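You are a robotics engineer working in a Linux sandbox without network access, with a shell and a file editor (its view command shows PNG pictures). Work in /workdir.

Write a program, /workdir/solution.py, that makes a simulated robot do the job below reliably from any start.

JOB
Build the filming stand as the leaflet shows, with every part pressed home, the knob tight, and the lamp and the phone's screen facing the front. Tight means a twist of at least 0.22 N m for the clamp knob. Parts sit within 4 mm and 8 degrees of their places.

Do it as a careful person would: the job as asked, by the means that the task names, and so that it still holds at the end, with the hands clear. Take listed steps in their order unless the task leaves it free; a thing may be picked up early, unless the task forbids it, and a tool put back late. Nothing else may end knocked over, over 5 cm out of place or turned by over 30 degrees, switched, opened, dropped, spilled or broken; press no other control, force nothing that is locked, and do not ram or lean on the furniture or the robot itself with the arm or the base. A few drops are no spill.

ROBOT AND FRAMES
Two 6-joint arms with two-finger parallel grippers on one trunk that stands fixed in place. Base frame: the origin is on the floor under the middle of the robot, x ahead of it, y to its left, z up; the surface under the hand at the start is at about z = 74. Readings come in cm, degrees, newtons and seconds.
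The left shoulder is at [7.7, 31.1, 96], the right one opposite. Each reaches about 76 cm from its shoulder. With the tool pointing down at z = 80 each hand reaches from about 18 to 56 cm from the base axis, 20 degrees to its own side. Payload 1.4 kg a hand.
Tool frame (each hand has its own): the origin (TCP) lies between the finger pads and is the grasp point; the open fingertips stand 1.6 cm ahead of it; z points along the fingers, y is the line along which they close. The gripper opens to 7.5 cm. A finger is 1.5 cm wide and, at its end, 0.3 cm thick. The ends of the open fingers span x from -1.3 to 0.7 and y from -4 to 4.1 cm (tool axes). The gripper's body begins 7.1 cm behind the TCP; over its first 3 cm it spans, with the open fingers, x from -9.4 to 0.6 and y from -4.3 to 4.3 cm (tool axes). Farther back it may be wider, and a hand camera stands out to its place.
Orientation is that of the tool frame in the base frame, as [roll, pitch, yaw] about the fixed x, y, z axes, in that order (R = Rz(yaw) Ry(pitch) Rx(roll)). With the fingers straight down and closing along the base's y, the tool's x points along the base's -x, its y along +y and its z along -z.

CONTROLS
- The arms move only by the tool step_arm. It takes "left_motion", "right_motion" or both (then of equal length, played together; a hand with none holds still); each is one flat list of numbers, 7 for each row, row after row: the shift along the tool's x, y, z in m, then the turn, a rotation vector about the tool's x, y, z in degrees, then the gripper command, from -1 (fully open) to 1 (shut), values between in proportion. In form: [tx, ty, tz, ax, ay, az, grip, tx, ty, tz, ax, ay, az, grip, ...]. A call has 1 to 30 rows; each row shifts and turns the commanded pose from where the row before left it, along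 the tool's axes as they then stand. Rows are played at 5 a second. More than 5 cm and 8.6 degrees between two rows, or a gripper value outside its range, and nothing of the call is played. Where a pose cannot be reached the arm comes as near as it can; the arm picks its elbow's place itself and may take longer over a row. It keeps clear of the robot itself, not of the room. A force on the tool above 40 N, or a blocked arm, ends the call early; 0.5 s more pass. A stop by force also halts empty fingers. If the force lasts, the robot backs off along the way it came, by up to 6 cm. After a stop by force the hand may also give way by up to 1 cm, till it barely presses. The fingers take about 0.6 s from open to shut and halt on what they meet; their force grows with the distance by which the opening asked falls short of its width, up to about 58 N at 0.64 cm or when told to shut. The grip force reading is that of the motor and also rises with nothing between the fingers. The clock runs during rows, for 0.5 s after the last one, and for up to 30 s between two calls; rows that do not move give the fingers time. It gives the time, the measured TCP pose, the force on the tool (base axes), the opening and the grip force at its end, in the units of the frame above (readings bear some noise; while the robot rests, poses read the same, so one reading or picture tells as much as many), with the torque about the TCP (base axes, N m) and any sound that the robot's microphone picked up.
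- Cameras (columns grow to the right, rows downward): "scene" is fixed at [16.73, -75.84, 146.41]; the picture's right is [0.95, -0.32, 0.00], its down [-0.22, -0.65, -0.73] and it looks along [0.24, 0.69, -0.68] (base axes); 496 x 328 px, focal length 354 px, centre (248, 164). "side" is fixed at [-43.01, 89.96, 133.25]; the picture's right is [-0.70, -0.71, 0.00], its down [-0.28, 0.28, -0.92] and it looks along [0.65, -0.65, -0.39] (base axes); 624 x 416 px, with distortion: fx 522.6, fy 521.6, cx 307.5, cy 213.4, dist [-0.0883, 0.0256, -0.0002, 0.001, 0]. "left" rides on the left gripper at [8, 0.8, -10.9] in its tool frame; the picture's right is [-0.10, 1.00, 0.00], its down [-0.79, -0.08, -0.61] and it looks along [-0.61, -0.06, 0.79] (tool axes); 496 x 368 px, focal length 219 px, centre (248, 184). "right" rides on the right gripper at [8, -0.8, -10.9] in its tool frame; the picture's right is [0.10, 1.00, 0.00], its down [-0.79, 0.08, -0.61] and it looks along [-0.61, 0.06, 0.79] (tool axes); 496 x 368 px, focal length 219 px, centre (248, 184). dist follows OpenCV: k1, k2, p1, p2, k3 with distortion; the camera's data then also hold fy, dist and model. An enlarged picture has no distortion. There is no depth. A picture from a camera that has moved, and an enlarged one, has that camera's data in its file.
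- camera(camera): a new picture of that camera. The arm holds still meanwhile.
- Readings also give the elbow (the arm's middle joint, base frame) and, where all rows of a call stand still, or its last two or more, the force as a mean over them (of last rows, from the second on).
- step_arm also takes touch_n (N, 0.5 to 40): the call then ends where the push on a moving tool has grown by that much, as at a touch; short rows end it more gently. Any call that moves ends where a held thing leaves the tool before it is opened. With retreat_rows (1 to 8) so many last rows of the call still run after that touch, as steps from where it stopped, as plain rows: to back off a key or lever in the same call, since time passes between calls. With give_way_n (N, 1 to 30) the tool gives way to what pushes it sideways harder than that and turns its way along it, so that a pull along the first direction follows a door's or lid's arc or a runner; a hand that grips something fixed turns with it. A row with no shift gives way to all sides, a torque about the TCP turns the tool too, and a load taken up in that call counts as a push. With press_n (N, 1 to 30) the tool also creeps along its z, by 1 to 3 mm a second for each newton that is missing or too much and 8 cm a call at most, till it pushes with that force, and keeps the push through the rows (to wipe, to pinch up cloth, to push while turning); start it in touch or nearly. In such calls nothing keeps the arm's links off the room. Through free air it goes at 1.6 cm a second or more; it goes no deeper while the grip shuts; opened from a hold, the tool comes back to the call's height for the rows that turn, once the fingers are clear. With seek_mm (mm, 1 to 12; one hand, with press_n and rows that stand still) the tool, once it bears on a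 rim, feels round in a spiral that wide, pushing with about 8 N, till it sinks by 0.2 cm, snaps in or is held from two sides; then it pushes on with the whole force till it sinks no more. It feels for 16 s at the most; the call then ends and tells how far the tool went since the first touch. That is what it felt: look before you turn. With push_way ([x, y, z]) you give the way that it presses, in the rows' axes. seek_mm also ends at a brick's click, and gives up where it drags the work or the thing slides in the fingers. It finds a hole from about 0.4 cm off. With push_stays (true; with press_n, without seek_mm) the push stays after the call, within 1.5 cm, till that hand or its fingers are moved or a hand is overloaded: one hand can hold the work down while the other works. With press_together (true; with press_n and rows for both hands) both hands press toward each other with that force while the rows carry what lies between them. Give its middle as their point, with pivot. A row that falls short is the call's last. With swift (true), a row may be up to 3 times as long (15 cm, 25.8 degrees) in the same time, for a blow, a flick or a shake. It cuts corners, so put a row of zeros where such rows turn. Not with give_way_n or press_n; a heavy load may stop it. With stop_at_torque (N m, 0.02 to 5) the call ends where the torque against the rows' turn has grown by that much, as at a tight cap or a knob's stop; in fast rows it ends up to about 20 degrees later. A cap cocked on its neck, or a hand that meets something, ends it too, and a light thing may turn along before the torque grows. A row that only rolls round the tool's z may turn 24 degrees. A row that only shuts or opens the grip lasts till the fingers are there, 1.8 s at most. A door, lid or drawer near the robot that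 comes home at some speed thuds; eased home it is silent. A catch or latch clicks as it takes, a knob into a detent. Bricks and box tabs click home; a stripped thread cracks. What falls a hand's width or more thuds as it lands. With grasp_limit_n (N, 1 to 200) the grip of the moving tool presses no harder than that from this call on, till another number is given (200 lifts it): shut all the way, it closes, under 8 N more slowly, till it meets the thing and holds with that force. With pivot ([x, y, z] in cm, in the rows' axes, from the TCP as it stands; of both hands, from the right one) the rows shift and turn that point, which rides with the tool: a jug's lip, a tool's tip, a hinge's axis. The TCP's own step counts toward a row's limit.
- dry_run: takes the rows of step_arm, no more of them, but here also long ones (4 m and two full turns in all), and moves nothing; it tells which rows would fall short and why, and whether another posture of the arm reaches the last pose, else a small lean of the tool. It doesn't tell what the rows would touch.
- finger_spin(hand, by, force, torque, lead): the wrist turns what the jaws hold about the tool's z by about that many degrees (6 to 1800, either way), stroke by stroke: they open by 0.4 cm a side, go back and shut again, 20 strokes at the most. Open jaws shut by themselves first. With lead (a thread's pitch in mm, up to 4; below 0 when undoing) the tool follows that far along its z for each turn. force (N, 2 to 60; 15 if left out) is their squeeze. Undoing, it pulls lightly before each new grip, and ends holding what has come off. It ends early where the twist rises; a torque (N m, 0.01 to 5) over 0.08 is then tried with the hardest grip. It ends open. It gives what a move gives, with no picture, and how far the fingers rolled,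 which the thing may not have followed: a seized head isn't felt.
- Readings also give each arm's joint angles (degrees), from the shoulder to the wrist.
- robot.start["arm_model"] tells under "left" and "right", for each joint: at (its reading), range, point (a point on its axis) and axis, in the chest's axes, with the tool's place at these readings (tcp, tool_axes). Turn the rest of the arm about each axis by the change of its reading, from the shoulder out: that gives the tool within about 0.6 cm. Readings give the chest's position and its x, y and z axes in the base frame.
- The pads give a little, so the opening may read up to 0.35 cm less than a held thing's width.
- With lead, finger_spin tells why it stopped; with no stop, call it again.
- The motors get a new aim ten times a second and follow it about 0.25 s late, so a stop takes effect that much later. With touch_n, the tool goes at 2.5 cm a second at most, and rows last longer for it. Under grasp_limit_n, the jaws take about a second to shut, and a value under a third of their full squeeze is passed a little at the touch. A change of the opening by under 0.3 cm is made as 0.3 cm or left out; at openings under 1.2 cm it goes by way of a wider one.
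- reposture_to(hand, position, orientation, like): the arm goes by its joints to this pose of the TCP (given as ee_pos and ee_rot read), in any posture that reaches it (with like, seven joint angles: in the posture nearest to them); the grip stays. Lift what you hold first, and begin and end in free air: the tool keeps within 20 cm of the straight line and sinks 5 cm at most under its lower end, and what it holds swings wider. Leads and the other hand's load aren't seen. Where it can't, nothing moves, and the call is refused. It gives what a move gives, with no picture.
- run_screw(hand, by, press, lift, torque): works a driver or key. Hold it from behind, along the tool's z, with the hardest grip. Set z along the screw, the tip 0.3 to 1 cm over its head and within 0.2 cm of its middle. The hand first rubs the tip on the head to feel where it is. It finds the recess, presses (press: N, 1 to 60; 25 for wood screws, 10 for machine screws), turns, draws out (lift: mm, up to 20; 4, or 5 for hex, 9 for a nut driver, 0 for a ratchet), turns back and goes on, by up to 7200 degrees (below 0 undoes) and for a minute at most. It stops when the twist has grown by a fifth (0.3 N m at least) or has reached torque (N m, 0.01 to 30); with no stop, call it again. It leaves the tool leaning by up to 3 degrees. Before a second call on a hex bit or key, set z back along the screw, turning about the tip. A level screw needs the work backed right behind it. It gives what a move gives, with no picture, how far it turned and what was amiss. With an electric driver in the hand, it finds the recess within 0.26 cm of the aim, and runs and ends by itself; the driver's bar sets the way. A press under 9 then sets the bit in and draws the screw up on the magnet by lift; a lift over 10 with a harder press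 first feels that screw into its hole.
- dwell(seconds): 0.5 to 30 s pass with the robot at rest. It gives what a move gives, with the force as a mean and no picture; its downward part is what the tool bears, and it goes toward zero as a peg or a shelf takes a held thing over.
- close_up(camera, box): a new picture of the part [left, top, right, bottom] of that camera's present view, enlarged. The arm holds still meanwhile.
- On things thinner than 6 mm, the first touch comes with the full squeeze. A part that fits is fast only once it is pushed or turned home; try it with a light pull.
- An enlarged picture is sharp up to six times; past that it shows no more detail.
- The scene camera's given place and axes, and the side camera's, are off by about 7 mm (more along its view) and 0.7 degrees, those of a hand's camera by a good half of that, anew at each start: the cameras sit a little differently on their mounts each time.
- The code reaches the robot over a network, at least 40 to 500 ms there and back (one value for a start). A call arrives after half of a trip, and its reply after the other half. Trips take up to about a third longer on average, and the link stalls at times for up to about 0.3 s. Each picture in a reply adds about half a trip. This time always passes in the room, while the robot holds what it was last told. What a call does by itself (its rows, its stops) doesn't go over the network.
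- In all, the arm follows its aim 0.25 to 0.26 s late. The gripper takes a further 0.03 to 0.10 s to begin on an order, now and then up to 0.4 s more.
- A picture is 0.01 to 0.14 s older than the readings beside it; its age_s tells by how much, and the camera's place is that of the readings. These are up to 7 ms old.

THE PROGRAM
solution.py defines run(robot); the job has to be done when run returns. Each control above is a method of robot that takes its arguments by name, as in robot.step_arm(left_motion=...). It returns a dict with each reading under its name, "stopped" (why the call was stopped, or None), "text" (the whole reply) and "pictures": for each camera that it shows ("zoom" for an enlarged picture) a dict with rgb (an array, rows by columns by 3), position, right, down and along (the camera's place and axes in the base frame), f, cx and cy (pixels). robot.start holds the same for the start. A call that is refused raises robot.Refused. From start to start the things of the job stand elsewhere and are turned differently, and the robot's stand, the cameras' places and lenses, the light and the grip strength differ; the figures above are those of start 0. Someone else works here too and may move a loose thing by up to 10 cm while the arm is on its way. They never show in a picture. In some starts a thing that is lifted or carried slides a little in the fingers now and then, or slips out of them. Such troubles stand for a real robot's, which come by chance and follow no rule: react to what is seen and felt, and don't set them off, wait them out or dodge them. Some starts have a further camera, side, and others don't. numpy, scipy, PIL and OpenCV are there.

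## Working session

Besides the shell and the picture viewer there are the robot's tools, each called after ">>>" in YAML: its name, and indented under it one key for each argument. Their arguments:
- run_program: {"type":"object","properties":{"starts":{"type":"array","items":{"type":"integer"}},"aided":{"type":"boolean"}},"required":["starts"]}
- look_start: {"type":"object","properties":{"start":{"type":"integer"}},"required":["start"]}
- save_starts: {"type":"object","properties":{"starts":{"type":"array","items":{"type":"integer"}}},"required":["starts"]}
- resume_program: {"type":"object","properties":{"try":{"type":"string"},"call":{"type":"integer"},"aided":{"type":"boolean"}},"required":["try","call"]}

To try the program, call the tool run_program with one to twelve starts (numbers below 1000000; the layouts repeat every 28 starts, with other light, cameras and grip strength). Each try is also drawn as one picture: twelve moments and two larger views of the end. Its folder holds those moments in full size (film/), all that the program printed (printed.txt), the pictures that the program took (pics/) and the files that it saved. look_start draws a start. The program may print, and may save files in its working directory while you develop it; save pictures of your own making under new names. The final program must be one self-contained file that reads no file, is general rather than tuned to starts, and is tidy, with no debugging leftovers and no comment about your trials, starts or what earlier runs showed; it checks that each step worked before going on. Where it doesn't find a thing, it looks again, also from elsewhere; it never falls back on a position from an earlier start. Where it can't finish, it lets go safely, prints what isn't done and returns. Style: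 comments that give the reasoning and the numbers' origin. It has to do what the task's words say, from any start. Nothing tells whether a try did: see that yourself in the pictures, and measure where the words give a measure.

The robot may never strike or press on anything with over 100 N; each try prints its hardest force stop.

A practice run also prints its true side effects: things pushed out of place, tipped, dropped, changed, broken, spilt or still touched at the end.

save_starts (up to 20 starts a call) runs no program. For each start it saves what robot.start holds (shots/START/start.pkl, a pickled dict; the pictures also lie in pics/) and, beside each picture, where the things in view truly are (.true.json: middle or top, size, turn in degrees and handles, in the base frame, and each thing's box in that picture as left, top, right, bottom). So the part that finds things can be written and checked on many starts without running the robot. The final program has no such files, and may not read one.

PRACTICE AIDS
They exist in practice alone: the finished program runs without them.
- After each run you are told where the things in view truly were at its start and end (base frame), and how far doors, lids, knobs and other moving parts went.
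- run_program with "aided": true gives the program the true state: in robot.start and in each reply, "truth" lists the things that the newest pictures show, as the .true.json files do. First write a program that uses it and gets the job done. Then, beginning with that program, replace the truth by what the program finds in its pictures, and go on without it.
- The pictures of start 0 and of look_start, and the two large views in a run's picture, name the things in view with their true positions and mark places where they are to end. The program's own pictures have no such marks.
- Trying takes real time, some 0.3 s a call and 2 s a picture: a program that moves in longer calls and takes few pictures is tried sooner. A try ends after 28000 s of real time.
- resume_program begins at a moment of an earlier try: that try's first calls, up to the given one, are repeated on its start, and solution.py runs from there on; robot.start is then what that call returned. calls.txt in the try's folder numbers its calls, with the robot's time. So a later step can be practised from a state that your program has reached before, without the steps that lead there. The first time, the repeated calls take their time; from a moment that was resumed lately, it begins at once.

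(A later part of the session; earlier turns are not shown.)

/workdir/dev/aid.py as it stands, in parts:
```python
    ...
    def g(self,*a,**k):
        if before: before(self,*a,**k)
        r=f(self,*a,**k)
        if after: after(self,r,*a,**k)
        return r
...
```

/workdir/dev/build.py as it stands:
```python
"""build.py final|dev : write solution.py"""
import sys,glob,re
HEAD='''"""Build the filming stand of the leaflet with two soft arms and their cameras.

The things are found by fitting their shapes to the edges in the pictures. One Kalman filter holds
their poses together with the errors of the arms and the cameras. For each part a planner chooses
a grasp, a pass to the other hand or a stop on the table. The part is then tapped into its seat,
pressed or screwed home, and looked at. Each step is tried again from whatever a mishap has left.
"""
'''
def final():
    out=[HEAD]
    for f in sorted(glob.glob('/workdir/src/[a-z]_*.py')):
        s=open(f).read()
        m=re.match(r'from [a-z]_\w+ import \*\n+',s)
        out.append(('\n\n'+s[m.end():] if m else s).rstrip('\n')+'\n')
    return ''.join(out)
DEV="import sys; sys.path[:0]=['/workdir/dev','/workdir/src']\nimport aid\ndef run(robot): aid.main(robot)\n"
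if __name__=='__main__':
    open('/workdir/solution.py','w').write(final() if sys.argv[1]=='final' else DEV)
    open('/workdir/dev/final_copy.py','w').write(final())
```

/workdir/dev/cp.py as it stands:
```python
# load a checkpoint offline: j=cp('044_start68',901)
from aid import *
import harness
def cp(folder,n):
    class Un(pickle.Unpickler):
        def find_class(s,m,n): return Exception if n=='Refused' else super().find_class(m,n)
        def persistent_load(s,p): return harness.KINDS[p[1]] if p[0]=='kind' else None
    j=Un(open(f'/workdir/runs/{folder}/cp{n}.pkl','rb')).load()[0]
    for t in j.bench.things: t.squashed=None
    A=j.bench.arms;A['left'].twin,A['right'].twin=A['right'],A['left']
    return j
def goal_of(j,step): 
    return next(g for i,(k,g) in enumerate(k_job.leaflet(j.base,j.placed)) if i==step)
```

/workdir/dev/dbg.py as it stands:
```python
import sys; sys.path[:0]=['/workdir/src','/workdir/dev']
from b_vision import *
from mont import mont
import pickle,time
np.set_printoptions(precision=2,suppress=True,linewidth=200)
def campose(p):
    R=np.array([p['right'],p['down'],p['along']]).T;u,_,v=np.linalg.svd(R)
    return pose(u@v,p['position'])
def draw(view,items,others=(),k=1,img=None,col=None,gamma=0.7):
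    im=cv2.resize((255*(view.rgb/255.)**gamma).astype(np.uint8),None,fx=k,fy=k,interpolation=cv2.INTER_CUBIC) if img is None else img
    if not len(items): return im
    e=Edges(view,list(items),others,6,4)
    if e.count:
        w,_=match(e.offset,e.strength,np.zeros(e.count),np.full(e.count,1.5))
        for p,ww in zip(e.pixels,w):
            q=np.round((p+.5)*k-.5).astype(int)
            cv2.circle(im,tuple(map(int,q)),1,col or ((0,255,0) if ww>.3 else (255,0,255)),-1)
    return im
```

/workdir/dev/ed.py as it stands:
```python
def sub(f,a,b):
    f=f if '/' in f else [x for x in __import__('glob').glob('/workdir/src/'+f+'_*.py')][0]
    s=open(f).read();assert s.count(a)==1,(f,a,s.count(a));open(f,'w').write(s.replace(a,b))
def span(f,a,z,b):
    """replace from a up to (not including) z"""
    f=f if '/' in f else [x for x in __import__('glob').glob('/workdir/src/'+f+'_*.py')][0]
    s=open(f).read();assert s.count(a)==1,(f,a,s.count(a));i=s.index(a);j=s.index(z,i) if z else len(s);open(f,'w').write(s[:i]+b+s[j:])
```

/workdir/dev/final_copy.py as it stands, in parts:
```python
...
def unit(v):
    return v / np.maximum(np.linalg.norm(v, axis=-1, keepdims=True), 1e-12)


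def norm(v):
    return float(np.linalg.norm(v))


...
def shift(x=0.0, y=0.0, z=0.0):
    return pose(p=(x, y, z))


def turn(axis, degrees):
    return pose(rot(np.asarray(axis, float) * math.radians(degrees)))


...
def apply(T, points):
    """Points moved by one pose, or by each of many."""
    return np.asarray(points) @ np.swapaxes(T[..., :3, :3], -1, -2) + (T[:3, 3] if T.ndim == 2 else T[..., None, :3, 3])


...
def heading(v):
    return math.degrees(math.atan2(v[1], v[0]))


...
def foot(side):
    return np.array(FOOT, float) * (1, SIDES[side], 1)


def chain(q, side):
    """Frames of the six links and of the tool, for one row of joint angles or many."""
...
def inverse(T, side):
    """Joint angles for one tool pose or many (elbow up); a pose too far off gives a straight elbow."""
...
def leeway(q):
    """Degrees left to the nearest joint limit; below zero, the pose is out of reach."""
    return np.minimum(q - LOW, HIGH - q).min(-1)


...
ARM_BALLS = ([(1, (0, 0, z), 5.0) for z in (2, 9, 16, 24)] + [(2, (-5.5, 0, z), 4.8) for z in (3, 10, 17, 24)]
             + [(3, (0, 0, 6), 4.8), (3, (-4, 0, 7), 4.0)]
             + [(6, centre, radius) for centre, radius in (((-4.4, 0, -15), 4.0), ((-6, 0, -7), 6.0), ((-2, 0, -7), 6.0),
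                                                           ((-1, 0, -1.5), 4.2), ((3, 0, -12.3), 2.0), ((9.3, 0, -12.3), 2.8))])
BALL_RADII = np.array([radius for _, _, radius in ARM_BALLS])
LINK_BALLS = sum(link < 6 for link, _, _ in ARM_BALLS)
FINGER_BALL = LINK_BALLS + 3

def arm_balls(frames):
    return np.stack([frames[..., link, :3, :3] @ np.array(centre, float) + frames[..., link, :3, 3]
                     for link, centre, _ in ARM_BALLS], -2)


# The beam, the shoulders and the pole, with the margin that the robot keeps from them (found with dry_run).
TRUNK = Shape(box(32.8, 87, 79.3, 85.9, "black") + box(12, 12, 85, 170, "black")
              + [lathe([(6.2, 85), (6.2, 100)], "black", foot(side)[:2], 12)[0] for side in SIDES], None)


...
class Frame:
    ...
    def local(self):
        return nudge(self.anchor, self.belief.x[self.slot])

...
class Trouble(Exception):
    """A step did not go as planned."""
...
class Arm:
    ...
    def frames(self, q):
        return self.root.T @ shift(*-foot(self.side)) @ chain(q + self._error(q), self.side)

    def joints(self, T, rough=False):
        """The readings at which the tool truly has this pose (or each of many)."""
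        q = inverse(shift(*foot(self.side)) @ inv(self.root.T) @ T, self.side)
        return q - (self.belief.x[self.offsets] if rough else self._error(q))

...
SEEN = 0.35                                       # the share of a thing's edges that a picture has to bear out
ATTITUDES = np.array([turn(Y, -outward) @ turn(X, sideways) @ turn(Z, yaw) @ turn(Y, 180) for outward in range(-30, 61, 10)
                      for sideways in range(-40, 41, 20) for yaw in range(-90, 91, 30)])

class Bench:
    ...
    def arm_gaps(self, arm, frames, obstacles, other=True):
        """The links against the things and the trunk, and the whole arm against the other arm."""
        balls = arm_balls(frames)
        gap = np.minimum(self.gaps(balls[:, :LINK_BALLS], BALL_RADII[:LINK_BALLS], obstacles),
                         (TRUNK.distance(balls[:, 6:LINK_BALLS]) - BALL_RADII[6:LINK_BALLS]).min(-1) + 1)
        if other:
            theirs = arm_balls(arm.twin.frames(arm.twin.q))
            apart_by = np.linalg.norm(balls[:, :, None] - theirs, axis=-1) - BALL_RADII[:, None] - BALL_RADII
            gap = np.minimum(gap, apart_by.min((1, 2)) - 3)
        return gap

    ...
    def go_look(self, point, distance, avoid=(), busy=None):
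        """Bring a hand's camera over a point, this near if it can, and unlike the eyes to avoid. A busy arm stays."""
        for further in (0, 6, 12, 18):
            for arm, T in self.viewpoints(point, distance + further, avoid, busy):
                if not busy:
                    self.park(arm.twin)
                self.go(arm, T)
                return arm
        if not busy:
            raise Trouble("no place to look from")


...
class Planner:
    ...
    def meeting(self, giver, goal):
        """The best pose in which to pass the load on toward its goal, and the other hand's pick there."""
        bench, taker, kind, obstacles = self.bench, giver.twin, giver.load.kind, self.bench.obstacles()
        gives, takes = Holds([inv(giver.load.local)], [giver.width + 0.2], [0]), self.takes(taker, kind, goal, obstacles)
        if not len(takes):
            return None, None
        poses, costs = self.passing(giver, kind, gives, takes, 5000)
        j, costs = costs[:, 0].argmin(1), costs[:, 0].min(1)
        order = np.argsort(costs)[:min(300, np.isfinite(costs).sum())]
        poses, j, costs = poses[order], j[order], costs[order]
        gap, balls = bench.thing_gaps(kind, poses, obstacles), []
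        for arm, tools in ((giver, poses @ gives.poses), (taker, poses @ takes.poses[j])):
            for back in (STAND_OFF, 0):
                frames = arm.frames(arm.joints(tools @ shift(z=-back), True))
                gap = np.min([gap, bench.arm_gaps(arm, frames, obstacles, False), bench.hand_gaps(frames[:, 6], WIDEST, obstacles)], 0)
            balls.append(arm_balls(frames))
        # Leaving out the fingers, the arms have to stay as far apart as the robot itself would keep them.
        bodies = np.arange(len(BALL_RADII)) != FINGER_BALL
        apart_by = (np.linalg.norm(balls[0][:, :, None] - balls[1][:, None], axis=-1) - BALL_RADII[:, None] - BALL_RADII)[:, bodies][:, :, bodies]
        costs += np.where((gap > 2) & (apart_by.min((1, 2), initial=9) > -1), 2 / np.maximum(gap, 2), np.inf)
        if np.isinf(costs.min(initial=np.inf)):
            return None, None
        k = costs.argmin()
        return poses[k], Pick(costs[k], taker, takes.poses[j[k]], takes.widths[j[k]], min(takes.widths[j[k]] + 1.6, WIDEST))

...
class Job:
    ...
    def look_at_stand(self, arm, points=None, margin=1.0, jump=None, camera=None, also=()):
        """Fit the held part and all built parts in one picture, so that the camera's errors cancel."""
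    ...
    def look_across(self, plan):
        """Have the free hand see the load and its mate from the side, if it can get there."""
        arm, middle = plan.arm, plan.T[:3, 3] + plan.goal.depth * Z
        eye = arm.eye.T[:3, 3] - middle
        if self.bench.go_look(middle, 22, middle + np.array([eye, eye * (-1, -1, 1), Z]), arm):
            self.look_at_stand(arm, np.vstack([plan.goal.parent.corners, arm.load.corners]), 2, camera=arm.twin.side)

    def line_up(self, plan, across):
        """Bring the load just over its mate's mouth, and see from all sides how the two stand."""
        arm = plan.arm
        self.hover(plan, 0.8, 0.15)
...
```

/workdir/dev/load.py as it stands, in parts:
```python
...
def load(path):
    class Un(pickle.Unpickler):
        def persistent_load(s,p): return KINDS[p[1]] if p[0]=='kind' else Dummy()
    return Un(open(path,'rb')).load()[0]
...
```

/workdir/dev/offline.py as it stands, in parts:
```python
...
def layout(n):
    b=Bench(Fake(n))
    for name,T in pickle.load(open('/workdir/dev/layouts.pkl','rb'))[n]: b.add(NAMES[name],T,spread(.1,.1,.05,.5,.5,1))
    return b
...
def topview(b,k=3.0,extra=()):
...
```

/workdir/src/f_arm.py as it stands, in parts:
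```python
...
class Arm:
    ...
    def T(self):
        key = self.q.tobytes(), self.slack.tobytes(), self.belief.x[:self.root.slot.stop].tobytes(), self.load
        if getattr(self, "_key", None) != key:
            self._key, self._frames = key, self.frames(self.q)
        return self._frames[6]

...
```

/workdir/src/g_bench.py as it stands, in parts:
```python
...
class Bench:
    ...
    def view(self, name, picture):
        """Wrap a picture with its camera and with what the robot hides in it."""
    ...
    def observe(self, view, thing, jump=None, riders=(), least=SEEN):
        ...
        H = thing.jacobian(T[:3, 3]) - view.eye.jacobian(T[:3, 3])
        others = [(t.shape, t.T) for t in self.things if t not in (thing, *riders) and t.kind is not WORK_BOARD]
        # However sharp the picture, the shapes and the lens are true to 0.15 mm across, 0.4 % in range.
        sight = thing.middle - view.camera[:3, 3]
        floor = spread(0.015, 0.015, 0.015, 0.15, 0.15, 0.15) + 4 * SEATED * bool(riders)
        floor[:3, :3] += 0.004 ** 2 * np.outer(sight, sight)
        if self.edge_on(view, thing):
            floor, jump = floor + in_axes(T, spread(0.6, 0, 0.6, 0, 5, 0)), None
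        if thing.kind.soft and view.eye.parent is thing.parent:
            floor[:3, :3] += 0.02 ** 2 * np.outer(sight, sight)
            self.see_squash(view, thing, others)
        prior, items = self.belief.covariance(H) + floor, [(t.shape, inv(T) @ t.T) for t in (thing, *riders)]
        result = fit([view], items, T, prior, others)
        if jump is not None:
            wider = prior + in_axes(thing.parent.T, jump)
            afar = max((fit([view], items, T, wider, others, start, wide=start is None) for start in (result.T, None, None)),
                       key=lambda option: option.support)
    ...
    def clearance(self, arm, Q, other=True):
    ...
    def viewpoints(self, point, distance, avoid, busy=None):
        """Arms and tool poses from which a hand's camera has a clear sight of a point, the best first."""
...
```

```bash
cd /workdir; cat > /tmp/e1.py <<'EOF'
from ed import *
sub('g','''        """The links against the things and the trunk, and the whole arm against the other arm."""
        balls = arm_balls(frames)
''','''        """The links against the things and the trunk, the hand against its upper arm, and all against the other arm."""
        balls = arm_balls(frames)
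''')
sub('g','''        if other:
            theirs = arm_balls(arm.twin.frames(arm.twin.q))
            apart_by = np.linalg.norm(balls[:, :, None] - theirs, axis=-1) - BALL_RADII[:, None] - BALL_RADII
            gap = np.minimum(gap, apart_by.min((1, 2)) - 3)
''','''        gap = np.minimum(gap, ball_gaps(balls, balls)[:, :UPPER_BALLS, LINK_BALLS:].min((1, 2)) + 1)
        if other:
            gap = np.minimum(gap, ball_gaps(balls, arm_balls(arm.twin.frames(arm.twin.q))).min((1, 2)) - 3)
''')
sub('d','''LINK_BALLS = sum(link < 6 for link, _, _ in ARM_BALLS)
''','''UPPER_BALLS, LINK_BALLS = (sum(link < last for link, _, _ in ARM_BALLS) for last in (2, 6))
''')
sub('d','''                     for link, centre, _ in ARM_BALLS], -2)
''','''                     for link, centre, _ in ARM_BALLS], -2)


def ball_gaps(ours, theirs):
    """The gap between each ball of one arm and each of another."""
    return np.linalg.norm(ours[..., :, None, :] - theirs[..., None, :, :], axis=-1) - BALL_RADII[:, None] - BALL_RADII
''')
sub('h','''(np.linalg.norm(balls[0][:, :, None] - balls[1][:, None], axis=-1) - BALL_RADII[:, None] - BALL_RADII)[:, bodies][:, :, bodies]''','''ball_gaps(*balls)[:, bodies][:, :, bodies]''')
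sub('k','''        if self.bench.go_look(middle, 22, middle + np.array([eye, eye * (-1, -1, 1), Z]), arm):
            self.look_at_stand(arm, np.vstack([plan.goal.parent.corners, arm.load.corners]), 2, camera=arm.twin.side)
''','''        try:
            self.bench.go_look(middle, 22, middle + np.array([eye, eye * (-1, -1, 1), Z]), arm)
        except Trouble as trouble:
            return print(f"Leaving out a view: {trouble}.")
        self.look_at_stand(arm, np.vstack([plan.goal.parent.corners, arm.load.corners]), 2, camera=arm.twin.side)
''')
sub('g','''        if not busy:
            raise Trouble("no place to look from")''','''        raise Trouble("no place to look from")''')
EOF
./py /tmp/e1.py; ./py dev/build.py dev; cat solution.py
```

```text
import sys; sys.path[:0]=['/workdir/dev','/workdir/src']
import aid
def run(robot): aid.main(robot)
```

>>> resume_program:
  try: "047_start84"
  call: 921
  aided: true

```text
start 84: the program ran to its end; ended at 1702 s after 79 calls; force stops 0; side effects: none; picture: runs/052_start84/film.png
truly, at the start (base frame, cm): stand base middle [41.2, 4.0, 76.3], turned -88.0 degrees; spacer sleeve middle [30.7, 17.4, 75.5], turned 132.0 degrees; short stand arm middle [42.8, 33.6, 75.6], turned 75.0 degrees; spacer sleeve middle [57.9, 17.8, 75.5], turned -154.0 degrees; long stand arm middle [45.7, 17.7, 75.6], turned -178.0 degrees; spacer sleeve middle [31.3, 44.3, 75.5], turned -21.0 degrees; medium stand arm middle [55.6, 11.2, 75.6], turned -93.0 degrees; phone middle [47.9, -11.8, 78.6], turned -178.0 degrees; shutter remote middle [30.1, -5.9, 75.4], turned 109.0 degrees; square column middle [58.4, -4.4, 75.9], turned -95.0 degrees; clamp knob middle [30.8, -14.8, 75.6], turned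 2.0 degrees; microphone middle [52.9, 4.8, 75.7], turned -126.0 degrees; foam windscreen middle [35.0, -34.1, 76.1], turned -1.0 degrees; video lamp middle [49.8, -44.1, 75.1], turned -35.0 degrees; phone cradle middle [48.1, -15.5, 77.1], turned 2.0 degrees; phone block middle [48.0, -13.8, 75.7], turned -88.0 degrees
truly, at the end (base frame, cm): stand base middle [35.3, 13.1, 76.3], turned -88.0 degrees; spacer sleeve middle [37.8, 13.2, 79.3], turned 92.0 degrees; short stand arm middle [37.6, 16.7, 81.2], turned -88.0 degrees; spacer sleeve middle [37.8, 13.2, 83.1], turned -178.0 degrees; long stand arm middle [37.9, 7.7, 85.0], turned -88.0 degrees; spacer sleeve middle [37.8, 13.2, 86.9], turned -88.0 degrees; medium stand arm middle [34.0, 13.1, 88.8], turned -88.0 degrees; phone middle [29.8, 13.1, 93.8], turned -88.0 degrees; shutter remote middle [32.0, 6.3, 76.7], turned 92.0 degrees; square column middle [37.7, 13.2, 83.6], turned 2.0 degrees; clamp knob middle [37.7, 13.2, 90.8], turned 69.0 degrees; microphone middle [37.5, 20.7, 83.9], turned -88.0 degrees; foam windscreen middle [35.0, -34.2, 76.1], turned -75.0 degrees; video lamp middle [38.2, 1.7, 88.0], turned -88.0 degrees; phone cradle middle [29.8, 13.0, 90.1], turned 92.0 degrees
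Leaving out a view: no place to look from.
Leaving out a view: no place to look from.
Trying again: 'Room' object has no attribute 'width'.
Trying again: 'Room' object has no attribute 'width'.
Trying again: 'Room' object has no attribute 'width'.
Trying again: 'Room' object has no attribute 'width'.
Trying again: 'Room' object has no attribute 'width'.
Trying again: 'Room' object has no attribute 'width'.
Giving up: six tries have failed. Not done: windscreen
```

```bash
cd /workdir; cat > /tmp/e1.py <<'EOF'
from ed import *
sub('g','if thing.kind.soft and view.eye.parent is thing.parent:','if thing.kind.soft and isinstance(thing.parent, Arm) and view.eye is thing.parent.eye:')
EOF
./py /tmp/e1.py; ./l2 84 | head -40; cat > /tmp/t1.py <<'EOF'
from cp import *
import g_bench
j=cp('050_start84',953); b=j.bench; a=b.arms['right'];g=goal_of(j,12)
print(a.T[:3,3],a.load.T[:3,3],g.T[:3,3])
middle=g.T[:3,3]+g.depth*Z;eye=a.eye.T[:3,3]-middle
for name,A in (('now',g_bench.ATTITUDES),('wide',np.array([turn(Y, -o) @ turn(X, s) @ turn(Z, y) @ turn(Y, 180) for o in range(-30, 91, 10) for s in range(-80, 81, 20) for y in range(-150, 181, 30)]))):
    g_bench.ATTITUDES=A
    for d in (16,22,28,34):
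        t0=time.time();L=list(b.viewpoints(middle,d,middle+np.array([eye,eye*(-1,-1,1),Z]),a))
        print(name,d,len(L),'%.1f'%(time.time()-t0),[(unit(apply(T,x.eye.local[:3,3])-middle).round(2).tolist(),x.joints(T).round().tolist()) for x,T in L[:2]])
EOF
./py /tmp/t1.py
```

```text
runs/052_start84
[921 t=1545 cpu=1] STEP phone 
 notfound phone .06
 adopt phone .16 clear [47.6 -11.5 79.1] tilt 2 2 views
 adopt phone .19 clear [47.6 -11.5 79.] tilt 1 3 views
[935 t=1596 cpu=3] GRASP phone right cost 2.4 slant 25 at [47.6 -11.5 79.] grip [.3 . 6.03]
 width .82 want .9 off [-.02 .03 .02 -.62 -.67 -.1]
 in hand [.06 .07 -.02 -1.4 .46 .09]
 direct 1.3
[947 t=1618 cpu=4] FIT right cost .0 slant 33 short .0
[950 t=1622 cpu=5] SAYS Leaving out a view: no place to look from.
 tap[964] aim [.01 .] hover [.06 -.] land [-.01 -.32] h -1.22 rot [-.9 .2 .1]
 [966 t=1644 cpu=7] sink off [.03 -.07 .12 .01 -. .09] h .12
[966 t=1644 cpu=7] SAYS Leaving out a view: no place to look from.
 [978 t=1668 cpu=9] left high -.00 true [29.8, 13.1, 93.8] yaw -88.0 tilt 0 est-true [-.37 .03 .1]
[978 t=1668 cpu=9] STEP windscreen 
 adopt windscreen .24 clear [34.7 -34. 76.3] tilt 90 1 views
[983 t=1683 cpu=10] SAYS Trying again: 'Room' object has no attribute 'width'.
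Traceback (most recent call last):
 File "/workdir/src/k_job.py", line 489, in attempt
 File "/workdir/src/k_job.py", line 445, in fit_part
 File "/workdir/src/k_job.py", line 406, in bring
 File "/workdir/src/k_job.py", line 136, in fetch
 File "/workdir/src/k_job.py", line 125, in lift
 File "/workdir/src/j_scout.py", line 166, in inspect
 File "/workdir/src/j_scout.py", line 143, in confirm
 File "/workdir/src/j_scout.py", line 130, in look_for
 File "/workdir/src/i_search.py", line 390, in adopt
 File "/workdir/dev/harness.py", line 45, in observe
 File "/workdir/src/g_bench.py", line 112, in observe
 File "/workdir/src/g_bench.py", line 137, in see_squash
AttributeError: 'Room' object has no attribute 'width'

[984 t=1685 cpu=10] STEP windscreen 
[986 t=1687 cpu=11] SAYS Trying again: 'Room' object has no attribute 'width'.
Traceback (most recent call last):
 File "/workdir/src/k_job.py", line 489, in attempt
 File "/workdir/src/k_job.py", line 445, in fit_part
 File "/workdir/src/k_job.py", line 406, in bring
 File "/workdir/src/k_job.py", line 136, in fetch
[29.14 13.28 99.68] [29.18 14.21 93.84] [29.37 13.22 90.35]
now 16 0 0.0 []
now 22 0 0.0 []
now 28 0 0.0 []
now 34 0 0.0 []
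wide 16 0 0.1 []
wide 22 0 0.0 []
wide 28 0 0.0 []
wide 34 0 0.0 []
```

```bash
cd /workdir; cat > /tmp/t1.py <<'EOF'
from cp import *
import g_bench
j=cp('050_start84',953); b=j.bench; a=b.arms['right'];g=goal_of(j,12);arm=a.twin
point=g.T[:3,3]+g.depth*Z
for name,A in (('now',g_bench.ATTITUDES),('wide',np.array([turn(Y, -o) @ turn(X, s) @ turn(Z, y) @ turn(Y, 180) for o in range(-30, 91, 10) for s in range(-80, 81, 20) for y in range(-150, 181, 30)]))):
  for distance in (16,22,28,34):
    sight = apply(arm.eye.local, distance * unit(Z - 0.38 * Y))
    tools = shift(*point) @ turn(Z, heading(point - foot(arm.side))) @ A @ shift(*-sight)
    Q=arm.joints(tools,True);good=np.flatnonzero(leeway(Q)>3)
    c=b.clearance(arm,Q[good],True) if len(good) else good;c2=b.clearance(arm,Q[good],False) if len(good) else good
    rays=unit(apply(tools, arm.eye.local[None, :3, 3])[:, 0] - point)
    print(name,distance,len(good),(c2>2).sum(),(c>2).sum(),rays[good[c>2]].round(1).tolist()[:5])
EOF
./py /tmp/t1.py
```

```text
now 16 230 147 0 []
now 22 168 117 0 []
now 28 80 54 0 []
now 34 14 14 0 []
wide 16 439 179 0 []
wide 22 293 148 0 []
wide 28 130 71 1 [[-0.1, 0.8, 0.5]]
wide 34 24 18 0 []
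```

```bash
cd /workdir; cat > /tmp/t2.py <<'EOF'
from aid import *
import re
D=pickle.load(open('runs/051_start0/body.pkl','rb'))
T = shift(*foot('right')) @ turn(Z, -105) @ shift(19, 0, 4) @ turn(Y, 180)
B=arm_balls(chain(inverse(T,'right'),'right'));free=[]
for Q,t in D:
    m=re.findall(r"row (\d+): ([^;]*);",t)
    G=ball_gaps(arm_balls(chain(Q,'left')),B)
    if m and 'other' in m[0][1]:
        k=int(m[0][0]);print(G[k-1].min().round(1),G[k].min().round(1),np.unravel_index(G[k].argmin(),G[k].shape))
    elif not m: free.append(G.min())
print(np.sort(free)[:10].round(1))
EOF
./py /tmp/t2.py; grep -h "meet the other" runs/0[34]*/log.txt | wc -l
```

```text
-0.9 -3.5 (np.int64(11), np.int64(3))
2.6 -1.0 (np.int64(13), np.int64(3))
0.1 -1.7 (np.int64(13), np.int64(2))
1.5 -1.5 (np.int64(9), np.int64(2))
0.0 0.2 (np.int64(13), np.int64(1))
-0.0 -3.2 (np.int64(13), np.int64(2))
[-0.3  0.1  0.6  0.6  0.7  1.9  1.9  2.1  2.4  2.9]
1
```

```bash
cd /workdir; cat > /tmp/e1.py <<'EOF'
from ed import *
sub('g','.min((1, 2)) - 3)','.min((1, 2)) - 1)')
sub('g','''for outward in range(-30, 61, 10)
                      for sideways in range(-40, 41, 20) for yaw in range(-90, 91, 30)])''','''for outward in range(-30, 71, 10)
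                      for sideways in range(-60, 61, 20) for yaw in range(-120, 121, 30)])''')
EOF
./py /tmp/e1.py; ./py /tmp/t1.py | head -4;  ./py dev/build.py dev
```

```text
now 16 349 175 0 []
now 22 220 136 0 []
now 28 101 64 3 [[-0.6, 0.5, 0.6], [-0.5, 0.5, 0.7], [-0.9, -0.0, 0.4]]
now 34 18 18 9 [[-0.3, 0.5, 0.8], [-0.3, 0.6, 0.8], [-0.4, 0.6, 0.7], [-0.5, 0.6, 0.6], [-0.7, 0.5, 0.5]]
```

>>> resume_program:
  try: "047_start84"
  call: 921
  aided: true

```text
start 84: the program ran to its end; ended at 1876 s after 181 calls; force stops 0; side effects: none; picture: runs/053_start84/film.png
truly, at the start (base frame, cm): stand base middle [41.2, 4.0, 76.3], turned -88.0 degrees; spacer sleeve middle [30.7, 17.4, 75.5], turned 132.0 degrees; short stand arm middle [42.8, 33.6, 75.6], turned 75.0 degrees; spacer sleeve middle [57.9, 17.8, 75.5], turned -154.0 degrees; long stand arm middle [45.7, 17.7, 75.6], turned -178.0 degrees; spacer sleeve middle [31.3, 44.3, 75.5], turned -21.0 degrees; medium stand arm middle [55.6, 11.2, 75.6], turned -93.0 degrees; phone middle [47.9, -11.8, 78.6], turned -178.0 degrees; shutter remote middle [30.1, -5.9, 75.4], turned 109.0 degrees; square column middle [58.4, -4.4, 75.9], turned -95.0 degrees; clamp knob middle [30.8, -14.8, 75.6], turned 2.0 degrees; microphone middle [52.9, 4.8, 75.7], turned -126.0 degrees; foam windscreen middle [35.0, -34.1, 76.1], turned -1.0 degrees; video lamp middle [49.8, -44.1, 75.1], turned -35.0 degrees; phone cradle middle [48.1, -15.5, 77.1], turned 2.0 degrees; phone block middle [48.0, -13.8, 75.7], turned -88.0 degrees
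truly, at the end (base frame, cm): stand base middle [35.3, 13.1, 76.3], turned -88.0 degrees; spacer sleeve middle [37.8, 13.2, 79.3], turned 92.0 degrees; short stand arm middle [37.6, 16.7, 81.2], turned -88.0 degrees; spacer sleeve middle [37.8, 13.2, 83.1], turned -178.0 degrees; long stand arm middle [37.9, 7.7, 85.0], turned -88.0 degrees; spacer sleeve middle [37.8, 13.2, 86.9], turned -88.0 degrees; medium stand arm middle [34.0, 13.1, 88.8], turned -88.0 degrees; phone middle [29.8, 13.0, 93.8], turned -88.0 degrees; shutter remote middle [32.0, 6.3, 76.7], turned 92.0 degrees; square column middle [37.7, 13.2, 83.6], turned 2.0 degrees; clamp knob middle [37.7, 13.2, 90.8], turned 69.0 degrees; microphone middle [37.5, 20.7, 83.9], turned -88.0 degrees; foam windscreen middle [37.4, 20.7, 86.1], turned -126.0 degrees; video lamp middle [38.2, 1.7, 88.0], turned -88.0 degrees; phone cradle middle [29.8, 13.0, 90.1], turned 92.0 degrees
The stand is built and checked.
```

```bash
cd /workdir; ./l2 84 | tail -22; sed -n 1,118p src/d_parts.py
```

```text
[1006 t=1706 cpu=24] GRASP windscreen right cost 5.5 slant 15 at [30.9 -36. 76.2] grip [-.59 .34 1.12]
 width 2.02 want 3.1 off [-.03 -.03 -.04 .14 .1 -.29]
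 in hand [-.01 -.02 -.07 .11 2.05 .13]
 direct inf
[1018 t=1720 cpu=30] PUT [33.17 -36.7 76.15]
[1025 t=1733 cpu=31] GRASP windscreen right cost 5.8 slant 30 at [31.6 -35.4 76.2] grip [-.52 .3 .95]
 width 2.02 want 3.1 off [.03 -.11 -.04 .13 -.01 -.12]
 in hand [.09 .01 -.01 -.7 1.41 -.73]
 direct inf
[1039 t=1752 cpu=32] GRASP windscreen left cost 5.8 slant 47 at [41.5 -9.6 98.1] grip [. . 3.2]
 width 2.66 want 3.1 off [.01 .01 -.13 .38 . .34]
 in hand [-.07 .08 .21 -.35 .44 .09]
 direct .6
[1057 t=1787 cpu=33] FIT left cost .6 slant 3 short .0
 tap[1074] aim [. -.] hover [-.03 .04] land [-.15 .11] h -.92 rot [-. .2 -.]
 [1076 t=1814 cpu=38] sink off [-.12 .1 .25 -.03 .15 .02] h .25
 [1078 t=1816.3] step_arm {} stopped: None {'heard': 'snap'}
 [1081 t=1820 cpu=38] push snap True lever 3.5
 [1085 t=1822 cpu=39] left high .01 true [37.4, 20.7, 86.1] yaw -126.0 tilt 0 est-true [-.37 .23 .12]
[1085 t=1822 cpu=39] STEP over
[1099 t=1861 cpu=44] WRONG [] {'shutt': np.float64(0.02), 'colum': np.float64(0.11), 'sleev': np.float64(-.05), 'short': np.float64(-.01), 'long ': np.float64(0.04), 'mediu': np.float64(0.06), 'clamp'
[1099 t=1861 cpu=44] SAYS The stand is built and checked.
from c_kinematics import *

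# --------------------------------------------------------------------------------------
# The kit. Sizes are measured from enlarged pictures, to about 0.2 mm. Each thing's frame has
# its origin in the middle of its underside, z up as it sits in the stand, the front at -y.
# --------------------------------------------------------------------------------------
TABLE, BOARD = 74.0, 74.6  # heights of the table top and of the work board on it
PAD = 0.7                  # the middle of a grip lies this far ahead of the TCP, 0.8 cm from the fingertips


class Kind:
    """A sort of thing: its look, a plainer body for clearance, and how it can rest and be held.

    turns: its symmetry about z. rests: the directions of its own that can point down, of which
    the first few (steady) are safe to put it down on. grips: (middle, closing axis, width, cost).
    """

    def __init__(self, name, solids, body=None, turns=1, rests=(-Z,), steady=1, grips=(), mass=0.03, soft=False):
        self.name, self.turns, self.grips, self.mass, self.soft = name, turns, grips, mass, soft
        size = np.ptp(np.vstack([s.corners for s in solids]), axis=0).max()
        self.shape, self.body = Shape(solids, 0.12 if size < 30 else 0.5), Shape(body or solids, None)
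        self.symmetries = np.array([turn(Z, 360 * k / turns) for k in range(turns)])
        self.rests = [self.resting(down) for down in rests]
        self.steady = self.rests[:steady]

    def resting(self, down):
        """Its pose on the plane z = 0 with this direction of its own pointing down."""
        R = swing(unit(np.array(down, float)), -Z)
        return shift(*-apply(R, self.shape.middle)[:2], -apply(R, self.shape.corners)[:, 2].min()) @ R

    def probes(self):
        return surface(self.body.solids, max(0.6, self.body.reach / 9))[0]

    def skin(self):
        return surface(self.body.solids, 0.4)[0]


def both_ways(middle, width, cost=0.0):
    return [(middle, X, width, cost), (middle, Y, width, cost)]


def all_round(height, width):
    return [((0, 0, height), turn(Z, angle)[:3, 0], width, 0.0) for angle in range(0, 180, 15)]


def stand_arm(name, length, colour):
    bar = box(length - 2.89, 1.76, 0, 1.57, colour, ((length + 0.51) / 2, 0))
    return Kind(name, walls((3.39, 3.39), (2.11, 2.11), 0, 2, colour) + bar
                + walls((2.38, 2.38), (1.29, 1.29), 0, 1.99, colour, (length, 0)),
                box(3.4, 3.4, 0, 2, colour) + bar + box(2.4, 2.4, 0, 2, colour, (length, 0)),
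                rests=[-Z, Z, (0.5 / length, 1, 0), (0.5 / length, -1, 0)], steady=4,
                grips=[((0, 0, 1.25), Y, 3.4, 0), ((3.9, 0, 1.15), Y, 1.76, 1.5), ((3.9, 0, 0.8), Z, 1.57, 3),
                       ((length, 0, 1.25), Y, 2.4, 4)])


def holed(wide, deep, holes):
    """A wooden block with the mouths of its holes (x, y, width, depth) drawn on top."""
    return box(wide, deep, 0, 2.2, "wood") + [box(w, d, 2.2, 2.21, "hole", (x, y))[0] for x, y, w, d in holes]


PEG = box(1.19, 1.19, 0, 1.4, "black", radius=0.05)
SOCKET, FRAME = (0, 2.5), (6.8, -3.4)

BASE = Kind("base", box(20, 14, 0, 1.2, "dark", radius=0.2) + walls((3.78, 3.78), (2.1, 2.1), 1.2, 3.4, "dark", SOCKET)
            + walls((3.8, 5.6), (3.2, 5.0), 1.2, 1.79, "dark", FRAME) + box(6.05, 1.82, 1.2, 1.22, "white", (-5.49, -5.4)),
            box(20, 14, 0, 1.2, "dark") + box(3.8, 3.8, 1.2, 3.4, "dark", SOCKET) + box(3.8, 5.6, 1.2, 1.8, "dark", FRAME),
            grips=both_ways((*SOCKET, 2.4), 3.8), mass=1.4)
REMOTE = Kind("shutter remote", box(3.0, 4.8, 0, 1.56, "white", radius=0.28) + lathe([(0.91, 1.56), (0.91, 1.6)], "red"),
              box(3.0, 4.8, 0, 1.6, "white"), turns=2, rests=[-Z, X, Z], steady=2,
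              grips=[((0, 0, 1.55), X, 3.0, 0), ((0, 0, 1.55), Y, 4.8, 0.5), ((0, 0, 1.1), X, 3.0, 0.5)])
COLUMN = Kind("column", box(1.95, 1.95, 0, 2.2, "metal") + box(3.17, 3.17, 2.2, 2.56, "metal")
              + box(1.95, 1.95, 2.56, 13.78, "metal") + lathe([(0.4, 13.78), (0.4, 15.6)], "metal", sides=12),
              box(1.96, 1.96, 0, 15.6, "metal") + box(3.2, 3.2, 2.2, 2.6, "metal"),
              turns=4, rests=[(1, 0, 0.054), -Z], mass=0.15,
              grips=[g for z, cost in ((1.1, 1.5), (4, 0.8), (6, 0.3), (8, 0), (10, 0.2), (12.4, 0.6)) for g in both_ways((0, 0, z), 2.0, cost)])
SLEEVE = Kind("sleeve", walls((3.17, 3.17), (2.11, 2.11), 0, 1.8, "black"), box(3.2, 3.2, 0, 1.8, "black"),
              turns=4, rests=[-Z, X], grips=both_ways((0, 0, 1.2), 3.2))
SHORT_ARM, LONG_ARM = stand_arm("short arm", 7.5, "red"), stand_arm("long arm", 11.5, "blue")
MEDIUM_ARM = stand_arm("medium arm", 8.0, "yellow")
KNOB = Kind("clamp knob", lathe([(1.81, 0), (1.81, 1.79), (1.61, 1.99)], "black")
            + lathe([(0.45, -0.01), (0.45, 0)], "hole", sides=12),
            lathe([(1.87, 0), (1.87, 2.0)], "black", sides=12), turns=24, rests=[-Z, X, Z], steady=2, grips=all_round(1.2, 3.6))
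CRADLE = Kind("cradle", PEG + box(15.6, 1.78, 1.4, 1.73, "light") + walls((15.6, 1.78), (15.0, 1.01), 1.73, 3.39, "light"),
              PEG + box(15.6, 1.8, 1.4, 3.4, "light"), turns=2, rests=[Y, Z], mass=0.05,
              grips=[((x, 0, 2.6), Y, 1.8, (x / 4) ** 2) for x in (0, -2.5, 2.5, -5, 5, -6.8, 6.8)]
              + [((x, 0, 2.4), Z, 2.0, (x / 4) ** 2) for x in (-2.6, 2.6, -3.8, 3.8, -5.5, 5.5)])
LAMP = Kind("lamp", PEG + box(2.18, 2.18, 1.4, 2.0, "black", radius=0.08) + box(6.4, 1.94, 2.0, 6.6, "black", radius=0.3)
            + box(5.8, 0.04, 2.28, 6.29, "led", (0, -0.99)),
            PEG + box(2.2, 2.2, 1.4, 2.0, "black") + box(6.4, 2.0, 2.0, 6.6, "black"),
            rests=[(0, 1, 0.02), (0, -1, 0.02), X, -X, Z], steady=2, mass=0.08,
            grips=[((0, 0, 4.6), Y, 2.0, 0), ((0, 0, 5.5), Y, 2.0, 0.2), ((0, 0, 4.3), X, 6.4, 0.6), ((0, 0, 5.2), X, 6.4, 0.7),
                   ((0, 0, 3.2), X, 6.4, 0.7), ((2.2, 0, 4.3), Z, 4.6, 1.2), ((-2.2, 0, 4.3), Z, 4.6, 1.2), ((0, 0, 1.7), X, 2.2, 1.5)])
MICROPHONE = Kind("microphone", PEG + box(2.2, 2.2, 1.4, 2.59, "black", radius=0.08)
                  + lathe([(0.8, 2.59), (0.8, 5.95), (0.65, 6.1)], "metal"),
                  PEG + box(2.2, 2.2, 1.4, 2.6, "black") + lathe([(0.85, 2.6), (0.85, 6.1)], "metal", sides=8),
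                  turns=4, rests=[(1, 0, 0.088)],
                  grips=both_ways((0, 0, 2.3), 2.2) + both_ways((0, 0, 1.9), 2.2, 0.3) + both_ways((0, 0, 4.0), 1.6, 0.4)
                  + both_ways((0, 0, 5.1), 1.6, 0.6))
PHONE = Kind("phone", box(14.8, 0.88, 0, 7.1, "purple", radius=0.35) + box(14.2, 0.02, 0.22, 6.88, "black", (0, -0.45))
             + box(14.2, 0.02, 0.1, 7.0, "purple", (0, 0.45)),
             box(14.8, 0.9, 0, 7.1, "purple"), rests=[Y, -Y], steady=0, mass=0.19,
             grips=[((x, 0, z), Y, 0.9, (x / 2.5) ** 2 + 0.2 * (z < 5)) for x in (0, -2, 2, -4, 4) for z in (5.4, 4.0)]
             + [((x, y, 3.55), Z, 7.1, 8) for x in (-2.5, 2.5) for y in (-0.5, 0.5)])
WINDSCREEN = Kind("windscreen", lathe([(1.48, 0), (1.645, 0.6), (1.645, 2.8), (1.31, 3.59), (0.59, 4.0)], "orange"),
                  lathe([(1.62, 0), (1.62, 3.2), (1.0, 4.0)], "orange", sides=12), turns=24, rests=[X, -Z], steady=2,
                  grips=all_round(1.3, 3.1) + all_round(2.5, 3.1), mass=0.005, soft=True)
PHONE_BLOCK = Kind("phone block", holed(7, 18, [(-2, 0, 1.06, 15.2), (1.8, 0, 1.36, 1.36)]), box(7, 18, 0, 2.2, "wood"))
# The phone hides much of its block, so at first the two are sought as one.
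PHONE_IN_BLOCK = Kind("phone in its block", PHONE_BLOCK.shape.solids + box(0.88, 14.8, 2.2, 7.55, "phone", (-2, 0), 0.35))
PARTS_BLOCK = Kind("parts block", holed(11, 19, [(-3, 7, 2.16, 2.16), (3, 0, 1.36, 1.36), (-3, -6, 1.36, 1.36)]),
                   box(11, 19, 0, 2.2, "wood"))
LEAFLET = Kind("leaflet", box(42, 0.1, 0, 29.7, "white"), box(44, 2, -1, 30.7, "white"), rests=[(0, 0.5, -0.866)])
WORK_BOARD = Kind("work board", box(84, 35, 0, 0.6, "mat"), turns=2)


# --------------------------------------------------------------------------------------
```

```bash
cd /workdir; cat dev/x4.py; grep -n "^def " dev/offline.py; sed -n '/^def layout/,/^def [a-k]/p' dev/offline.py | head -50; grep -n "^def \|^class \|    def " src/a_geom.py src/e_belief.py
```

```text
from offline import *
import sys
for n in map(int,sys.argv[1:]):
    b=layout(n);p=Planner(b);o=[]
    for t in b.things:
        if t.kind.grips and t.kind is not BASE:
            k=p.pick(t)
            if k is None or k.skewed or k.cost>7:
                onb=apply(inv(b.board.T),t.middle)[:2].round(0)
                o.append(f"{t.name}@{t.middle[:2].round(0)}b{onb} "+('NONE' if k is None else f"{k.arm.side[0]}{k.cost:.0f}{'skew'*k.skewed} sl{slant(t.T@k.grasp):.0f}"))
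    if o: print(n,'; '.join(o),flush=True)
5:def candidates(t):
14:def scene(n):
19:def layout(n):
23:def get(b,kind): return [t for t in b.things if t.kind is kind]
25:def topview(b,k=3.0,extra=()):
def layout(n):
    b=Bench(Fake(n))
    for name,T in pickle.load(open('/workdir/dev/layouts.pkl','rb'))[n]: b.add(NAMES[name],T,spread(.1,.1,.05,.5,.5,1))
    return b
def get(b,kind): return [t for t in b.things if t.kind is kind]
src/a_geom.py:17:def unit(v):
src/a_geom.py:21:def norm(v):
src/a_geom.py:25:def rot(vector):
src/a_geom.py:30:def rotations(vectors):
src/a_geom.py:37:def rotvec(R):
src/a_geom.py:45:def pose(R=np.eye(3), p=(0, 0, 0)):
src/a_geom.py:51:def shift(x=0.0, y=0.0, z=0.0):
src/a_geom.py:55:def turn(axis, degrees):
src/a_geom.py:59:def inv(T):
src/a_geom.py:63:def apply(T, points):
src/a_geom.py:68:def nudge(T, twist):
src/a_geom.py:73:def between(A, B):
src/a_geom.py:78:def apart(A, B):
src/a_geom.py:84:def slide(A, B, count):
src/a_geom.py:90:def about(point, motion):
src/a_geom.py:95:def swing(a, b):
src/a_geom.py:102:def lever(arm):
src/a_geom.py:109:def heading(v):
src/a_geom.py:113:def cross(a, b):
src/a_geom.py:117:def spread(*sigmas):
src/a_geom.py:125:class Solid:
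src/a_geom.py:128:    def __init__(self, corners, colour, radius=0.0):
src/a_geom.py:140:def box(wide, deep, z0, z1, colour, at=(0, 0), radius=0.0):
src/a_geom.py:145:def walls(outer, inner, z0, z1, colour, at=(0, 0)):
src/a_geom.py:152:def lathe(profile, colour, at=(0, 0), sides=24):
src/a_geom.py:158:def moved(solids, T):
src/a_geom.py:162:def surface(solids, spacing):
src/a_geom.py:184:class Shape:
src/a_geom.py:185:    def __init__(self, solids, step=0.12):
src/a_geom.py:197:    def depths(self, points):
src/a_geom.py:201:    def distance(self, points):
src/a_geom.py:204:    def _sample_edges(self):
src/a_geom.py:234:    def hides(self, points, eye, slack=0.03):
src/a_geom.py:246:    def outline(self, eye, stride=1):
src/e_belief.py:8:class Belief:
src/e_belief.py:9:    def __init__(self):
src/e_belief.py:12:    def add(self, cov):
src/e_belief.py:19:    def zeros(self):
src/e_belief.py:22:    def covariance(self, H):
src/e_belief.py:25:    def define(self, slot, H, noise):
src/e_belief.py:31:    def fade(self, slot, keep, cov):
src/e_belief.py:38:    def update(self, H, information, evidence, floor):
src/e_belief.py:46:def turned(T):
src/e_belief.py:51:def in_axes(T, cov):
src/e_belief.py:56:class Room:
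src/e_belief.py:59:    def __init__(self):
src/e_belief.py:62:    def jacobian(self, point):
src/e_belief.py:66:class Frame:
src/e_belief.py:69:    def __init__(self, parent, local, cov):
src/e_belief.py:74:    def local(self):
src/e_belief.py:78:    def T(self):
src/e_belief.py:81:    def jacobian(self, point):
src/e_belief.py:87:    def reset(self, parent, local, cov):
src/e_belief.py:92:    def hand_to(self, parent):
src/e_belief.py:99:    def loosen(self, cov):
src/e_belief.py:104:class Thing(Frame):
src/e_belief.py:105:    def __init__(self, kind, parent, local, cov):
src/e_belief.py:113:    def shape(self):
src/e_belief.py:117:    def middle(self):
src/e_belief.py:121:    def corners(self):
```

```bash
cd /workdir; cat dev/offline.py; time ./py dev/x4.py $(seq 0 27)
```

```text
from dbg import *
from i_search import *
from gt import fulltruth
NAMES={'stand base':BASE,'spacer sleeve':SLEEVE,'short stand arm':SHORT_ARM,'long stand arm':LONG_ARM,'medium stand arm':MEDIUM_ARM,'shutter remote':REMOTE,'square column':COLUMN,'clamp knob':KNOB,'microphone':MICROPHONE,'foam windscreen':WINDSCREEN,'video lamp':LAMP,'phone cradle':CRADLE,'phone':PHONE,'phone block':PHONE_BLOCK,'parts block':PARTS_BLOCK,'work board':WORK_BOARD}
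def candidates(t):
    k=NAMES[t['name']];c=pose(p=t['centre']);m=pose(p=-k.shape.middle)
    extra={'medium stand arm':-90,'short stand arm':180}.get(t['name'],0)
    if t['tilt']<1: return [c@turn(Z,t['yaw']+extra)@m]
    if t['tilt']<20: return [c@turn(Z,t['yaw'])@turn(a,t['tilt'])@turn(Z,extra)@m for a in (X,-X,Y,-Y)]
    return [c@turn(Z,t['yaw']+j*90)@turn(Y,t['tilt'])@turn(Z,r)@m for j in range(4) for r in ((90,270) if k in(LAMP,CRADLE) else (0,))]
class Fake:
    class Refused(Exception): pass
    def __init__(s,n): s.start=pickle.load(open(f'/workdir/shots/{n}/start.pkl','rb'))
def scene(n):
    b=Bench(Fake(n))
    for t in fulltruth(n):
        k=NAMES[t['name']];th=b.add(k,candidates(t)[0],spread(.1,.1,.05,.5,.5,1));th.t=t
    return b
def layout(n):
    b=Bench(Fake(n))
    for name,T in pickle.load(open('/workdir/dev/layouts.pkl','rb'))[n]: b.add(NAMES[name],T,spread(.1,.1,.05,.5,.5,1))
    return b
def get(b,kind): return [t for t in b.things if t.kind is kind]
COL={'black':(20,20,20),'dark':(70,70,70),'white':(255,255,255),'red':(220,30,30),'blue':(30,80,220),'yellow':(240,200,0),'metal':(170,200,210),'light':(235,235,200),'purple':(130,40,190),'orange':(255,120,0),'wood':(190,140,80),'mat':(150,150,150),'led':(255,255,150),'hole':(0,0,0)}
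def topview(b,k=3.0,extra=()):
    im=np.full((int(72*k),int(130*k),3),205,np.uint8)
    px=lambda p:np.c_[(65-p[:,1])*k,(80-p[:,0])*k].round().astype(np.int32)
    S=[(apply(t.T,s.corners),COL[s.colour]) for t in b.things for s in t.kind.shape.solids]+[(s.corners,(90,90,110)) for s in TRUNK.solids]
    for c,col in sorted(S,key=lambda e:e[0][:,2].max()): cv2.fillConvexPoly(im,cv2.convexHull(px(c)),col)
    for shape,T in extra:
        for s in shape.solids: cv2.polylines(im,[cv2.convexHull(px(apply(T,s.corners)))],True,(0,160,0))
    for y in(30,-30): cv2.circle(im,tuple(map(int,px(np.array([[6,y]]))[0])),int(42*k),(180,180,220))
    return im
0 column@[58. -4.]b[ 9. 17.] l7skew sl29
3 long arm@[68. 16.]b[-13.  17.] l11skew sl48; microphone@[63. -5.]b[ 8. 13.] r8skew sl40
4 microphone@[ 65. -19.]b[26. 12.] NONE; lamp@[ 66. -40.]b[46. 13.] r7skew sl45
5 cradle@[ 58. -43.]b[44. 12.] r6skew sl25
6 lamp@[ 60. -35.]b[42.  9.] r6skew sl7
7 cradle@[20. -9.]b[ 12. -16.] r7skew sl21
8 short arm@[62. 29.]b[-24.  16.] l7skew sl10; microphone@[63. -3.]b[ 8. 19.] r8skew sl31
9 short arm@[64.  9.]b[-8. 13.] l9skew sl16; microphone@[64. -1.]b[ 2. 13.] r8skew sl40; cradle@[ 69. -18.]b[19. 18.] NONE
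10 column@[ 65. -15.]b[16. 19.] r9skew sl18; microphone@[ 28. -11.]b[ 12. -18.] l6skew sl16; cradle@[ 55. -42.]b[43.  9.] r7skew sl31
14 column@[ 63. -12.]b[ 9. 18.] r10skew sl37; microphone@[56. -4.]b[ 1. 11.] r7skew sl20
15 column@[ 66. -24.]b[25. 20.] r10skew sl21
17 microphone@[ 67. -30.]b[37. 18.] r11skew sl39; windscreen@[72. -7.]b[14. 22.] NONE
21 short arm@[66.  9.]b[-5. 16.] l9skew sl44; column@[68.  1.]b[ 4. 17.] l11skew sl57
22 microphone@[ 58. -51.]b[40. 12.] NONE
23 column@[64. -5.]b[11. 18.] r8skew sl27
25 microphone@[ 65. -19.]b[16. 20.] r8skew sl25
27 short arm@[66. -4.]b[-7. 20.] r12skew sl41; column@[ 62. -18.]b[ 7. 17.] r7skew sl36
real	1m37.530s
user	1m26.516s
sys	0m8.590s
```

```bash
cd /workdir; cat > /tmp/t4.py <<'EOF'
from offline import *
ims=[]
for n in (4,9,17,21,22,27):
    b=layout(n);im=topview(b,4.6);cv2.putText(im,str(n),(5,20),0,.7,(0,0,0),2);ims.append(im)
im=np.vstack([np.hstack(ims[i:i+2]) for i in (0,2,4)]);cv2.imwrite('v/a.png',im[...,::-1])
EOF
./py /tmp/t4.py
```

```text
(no output)
```

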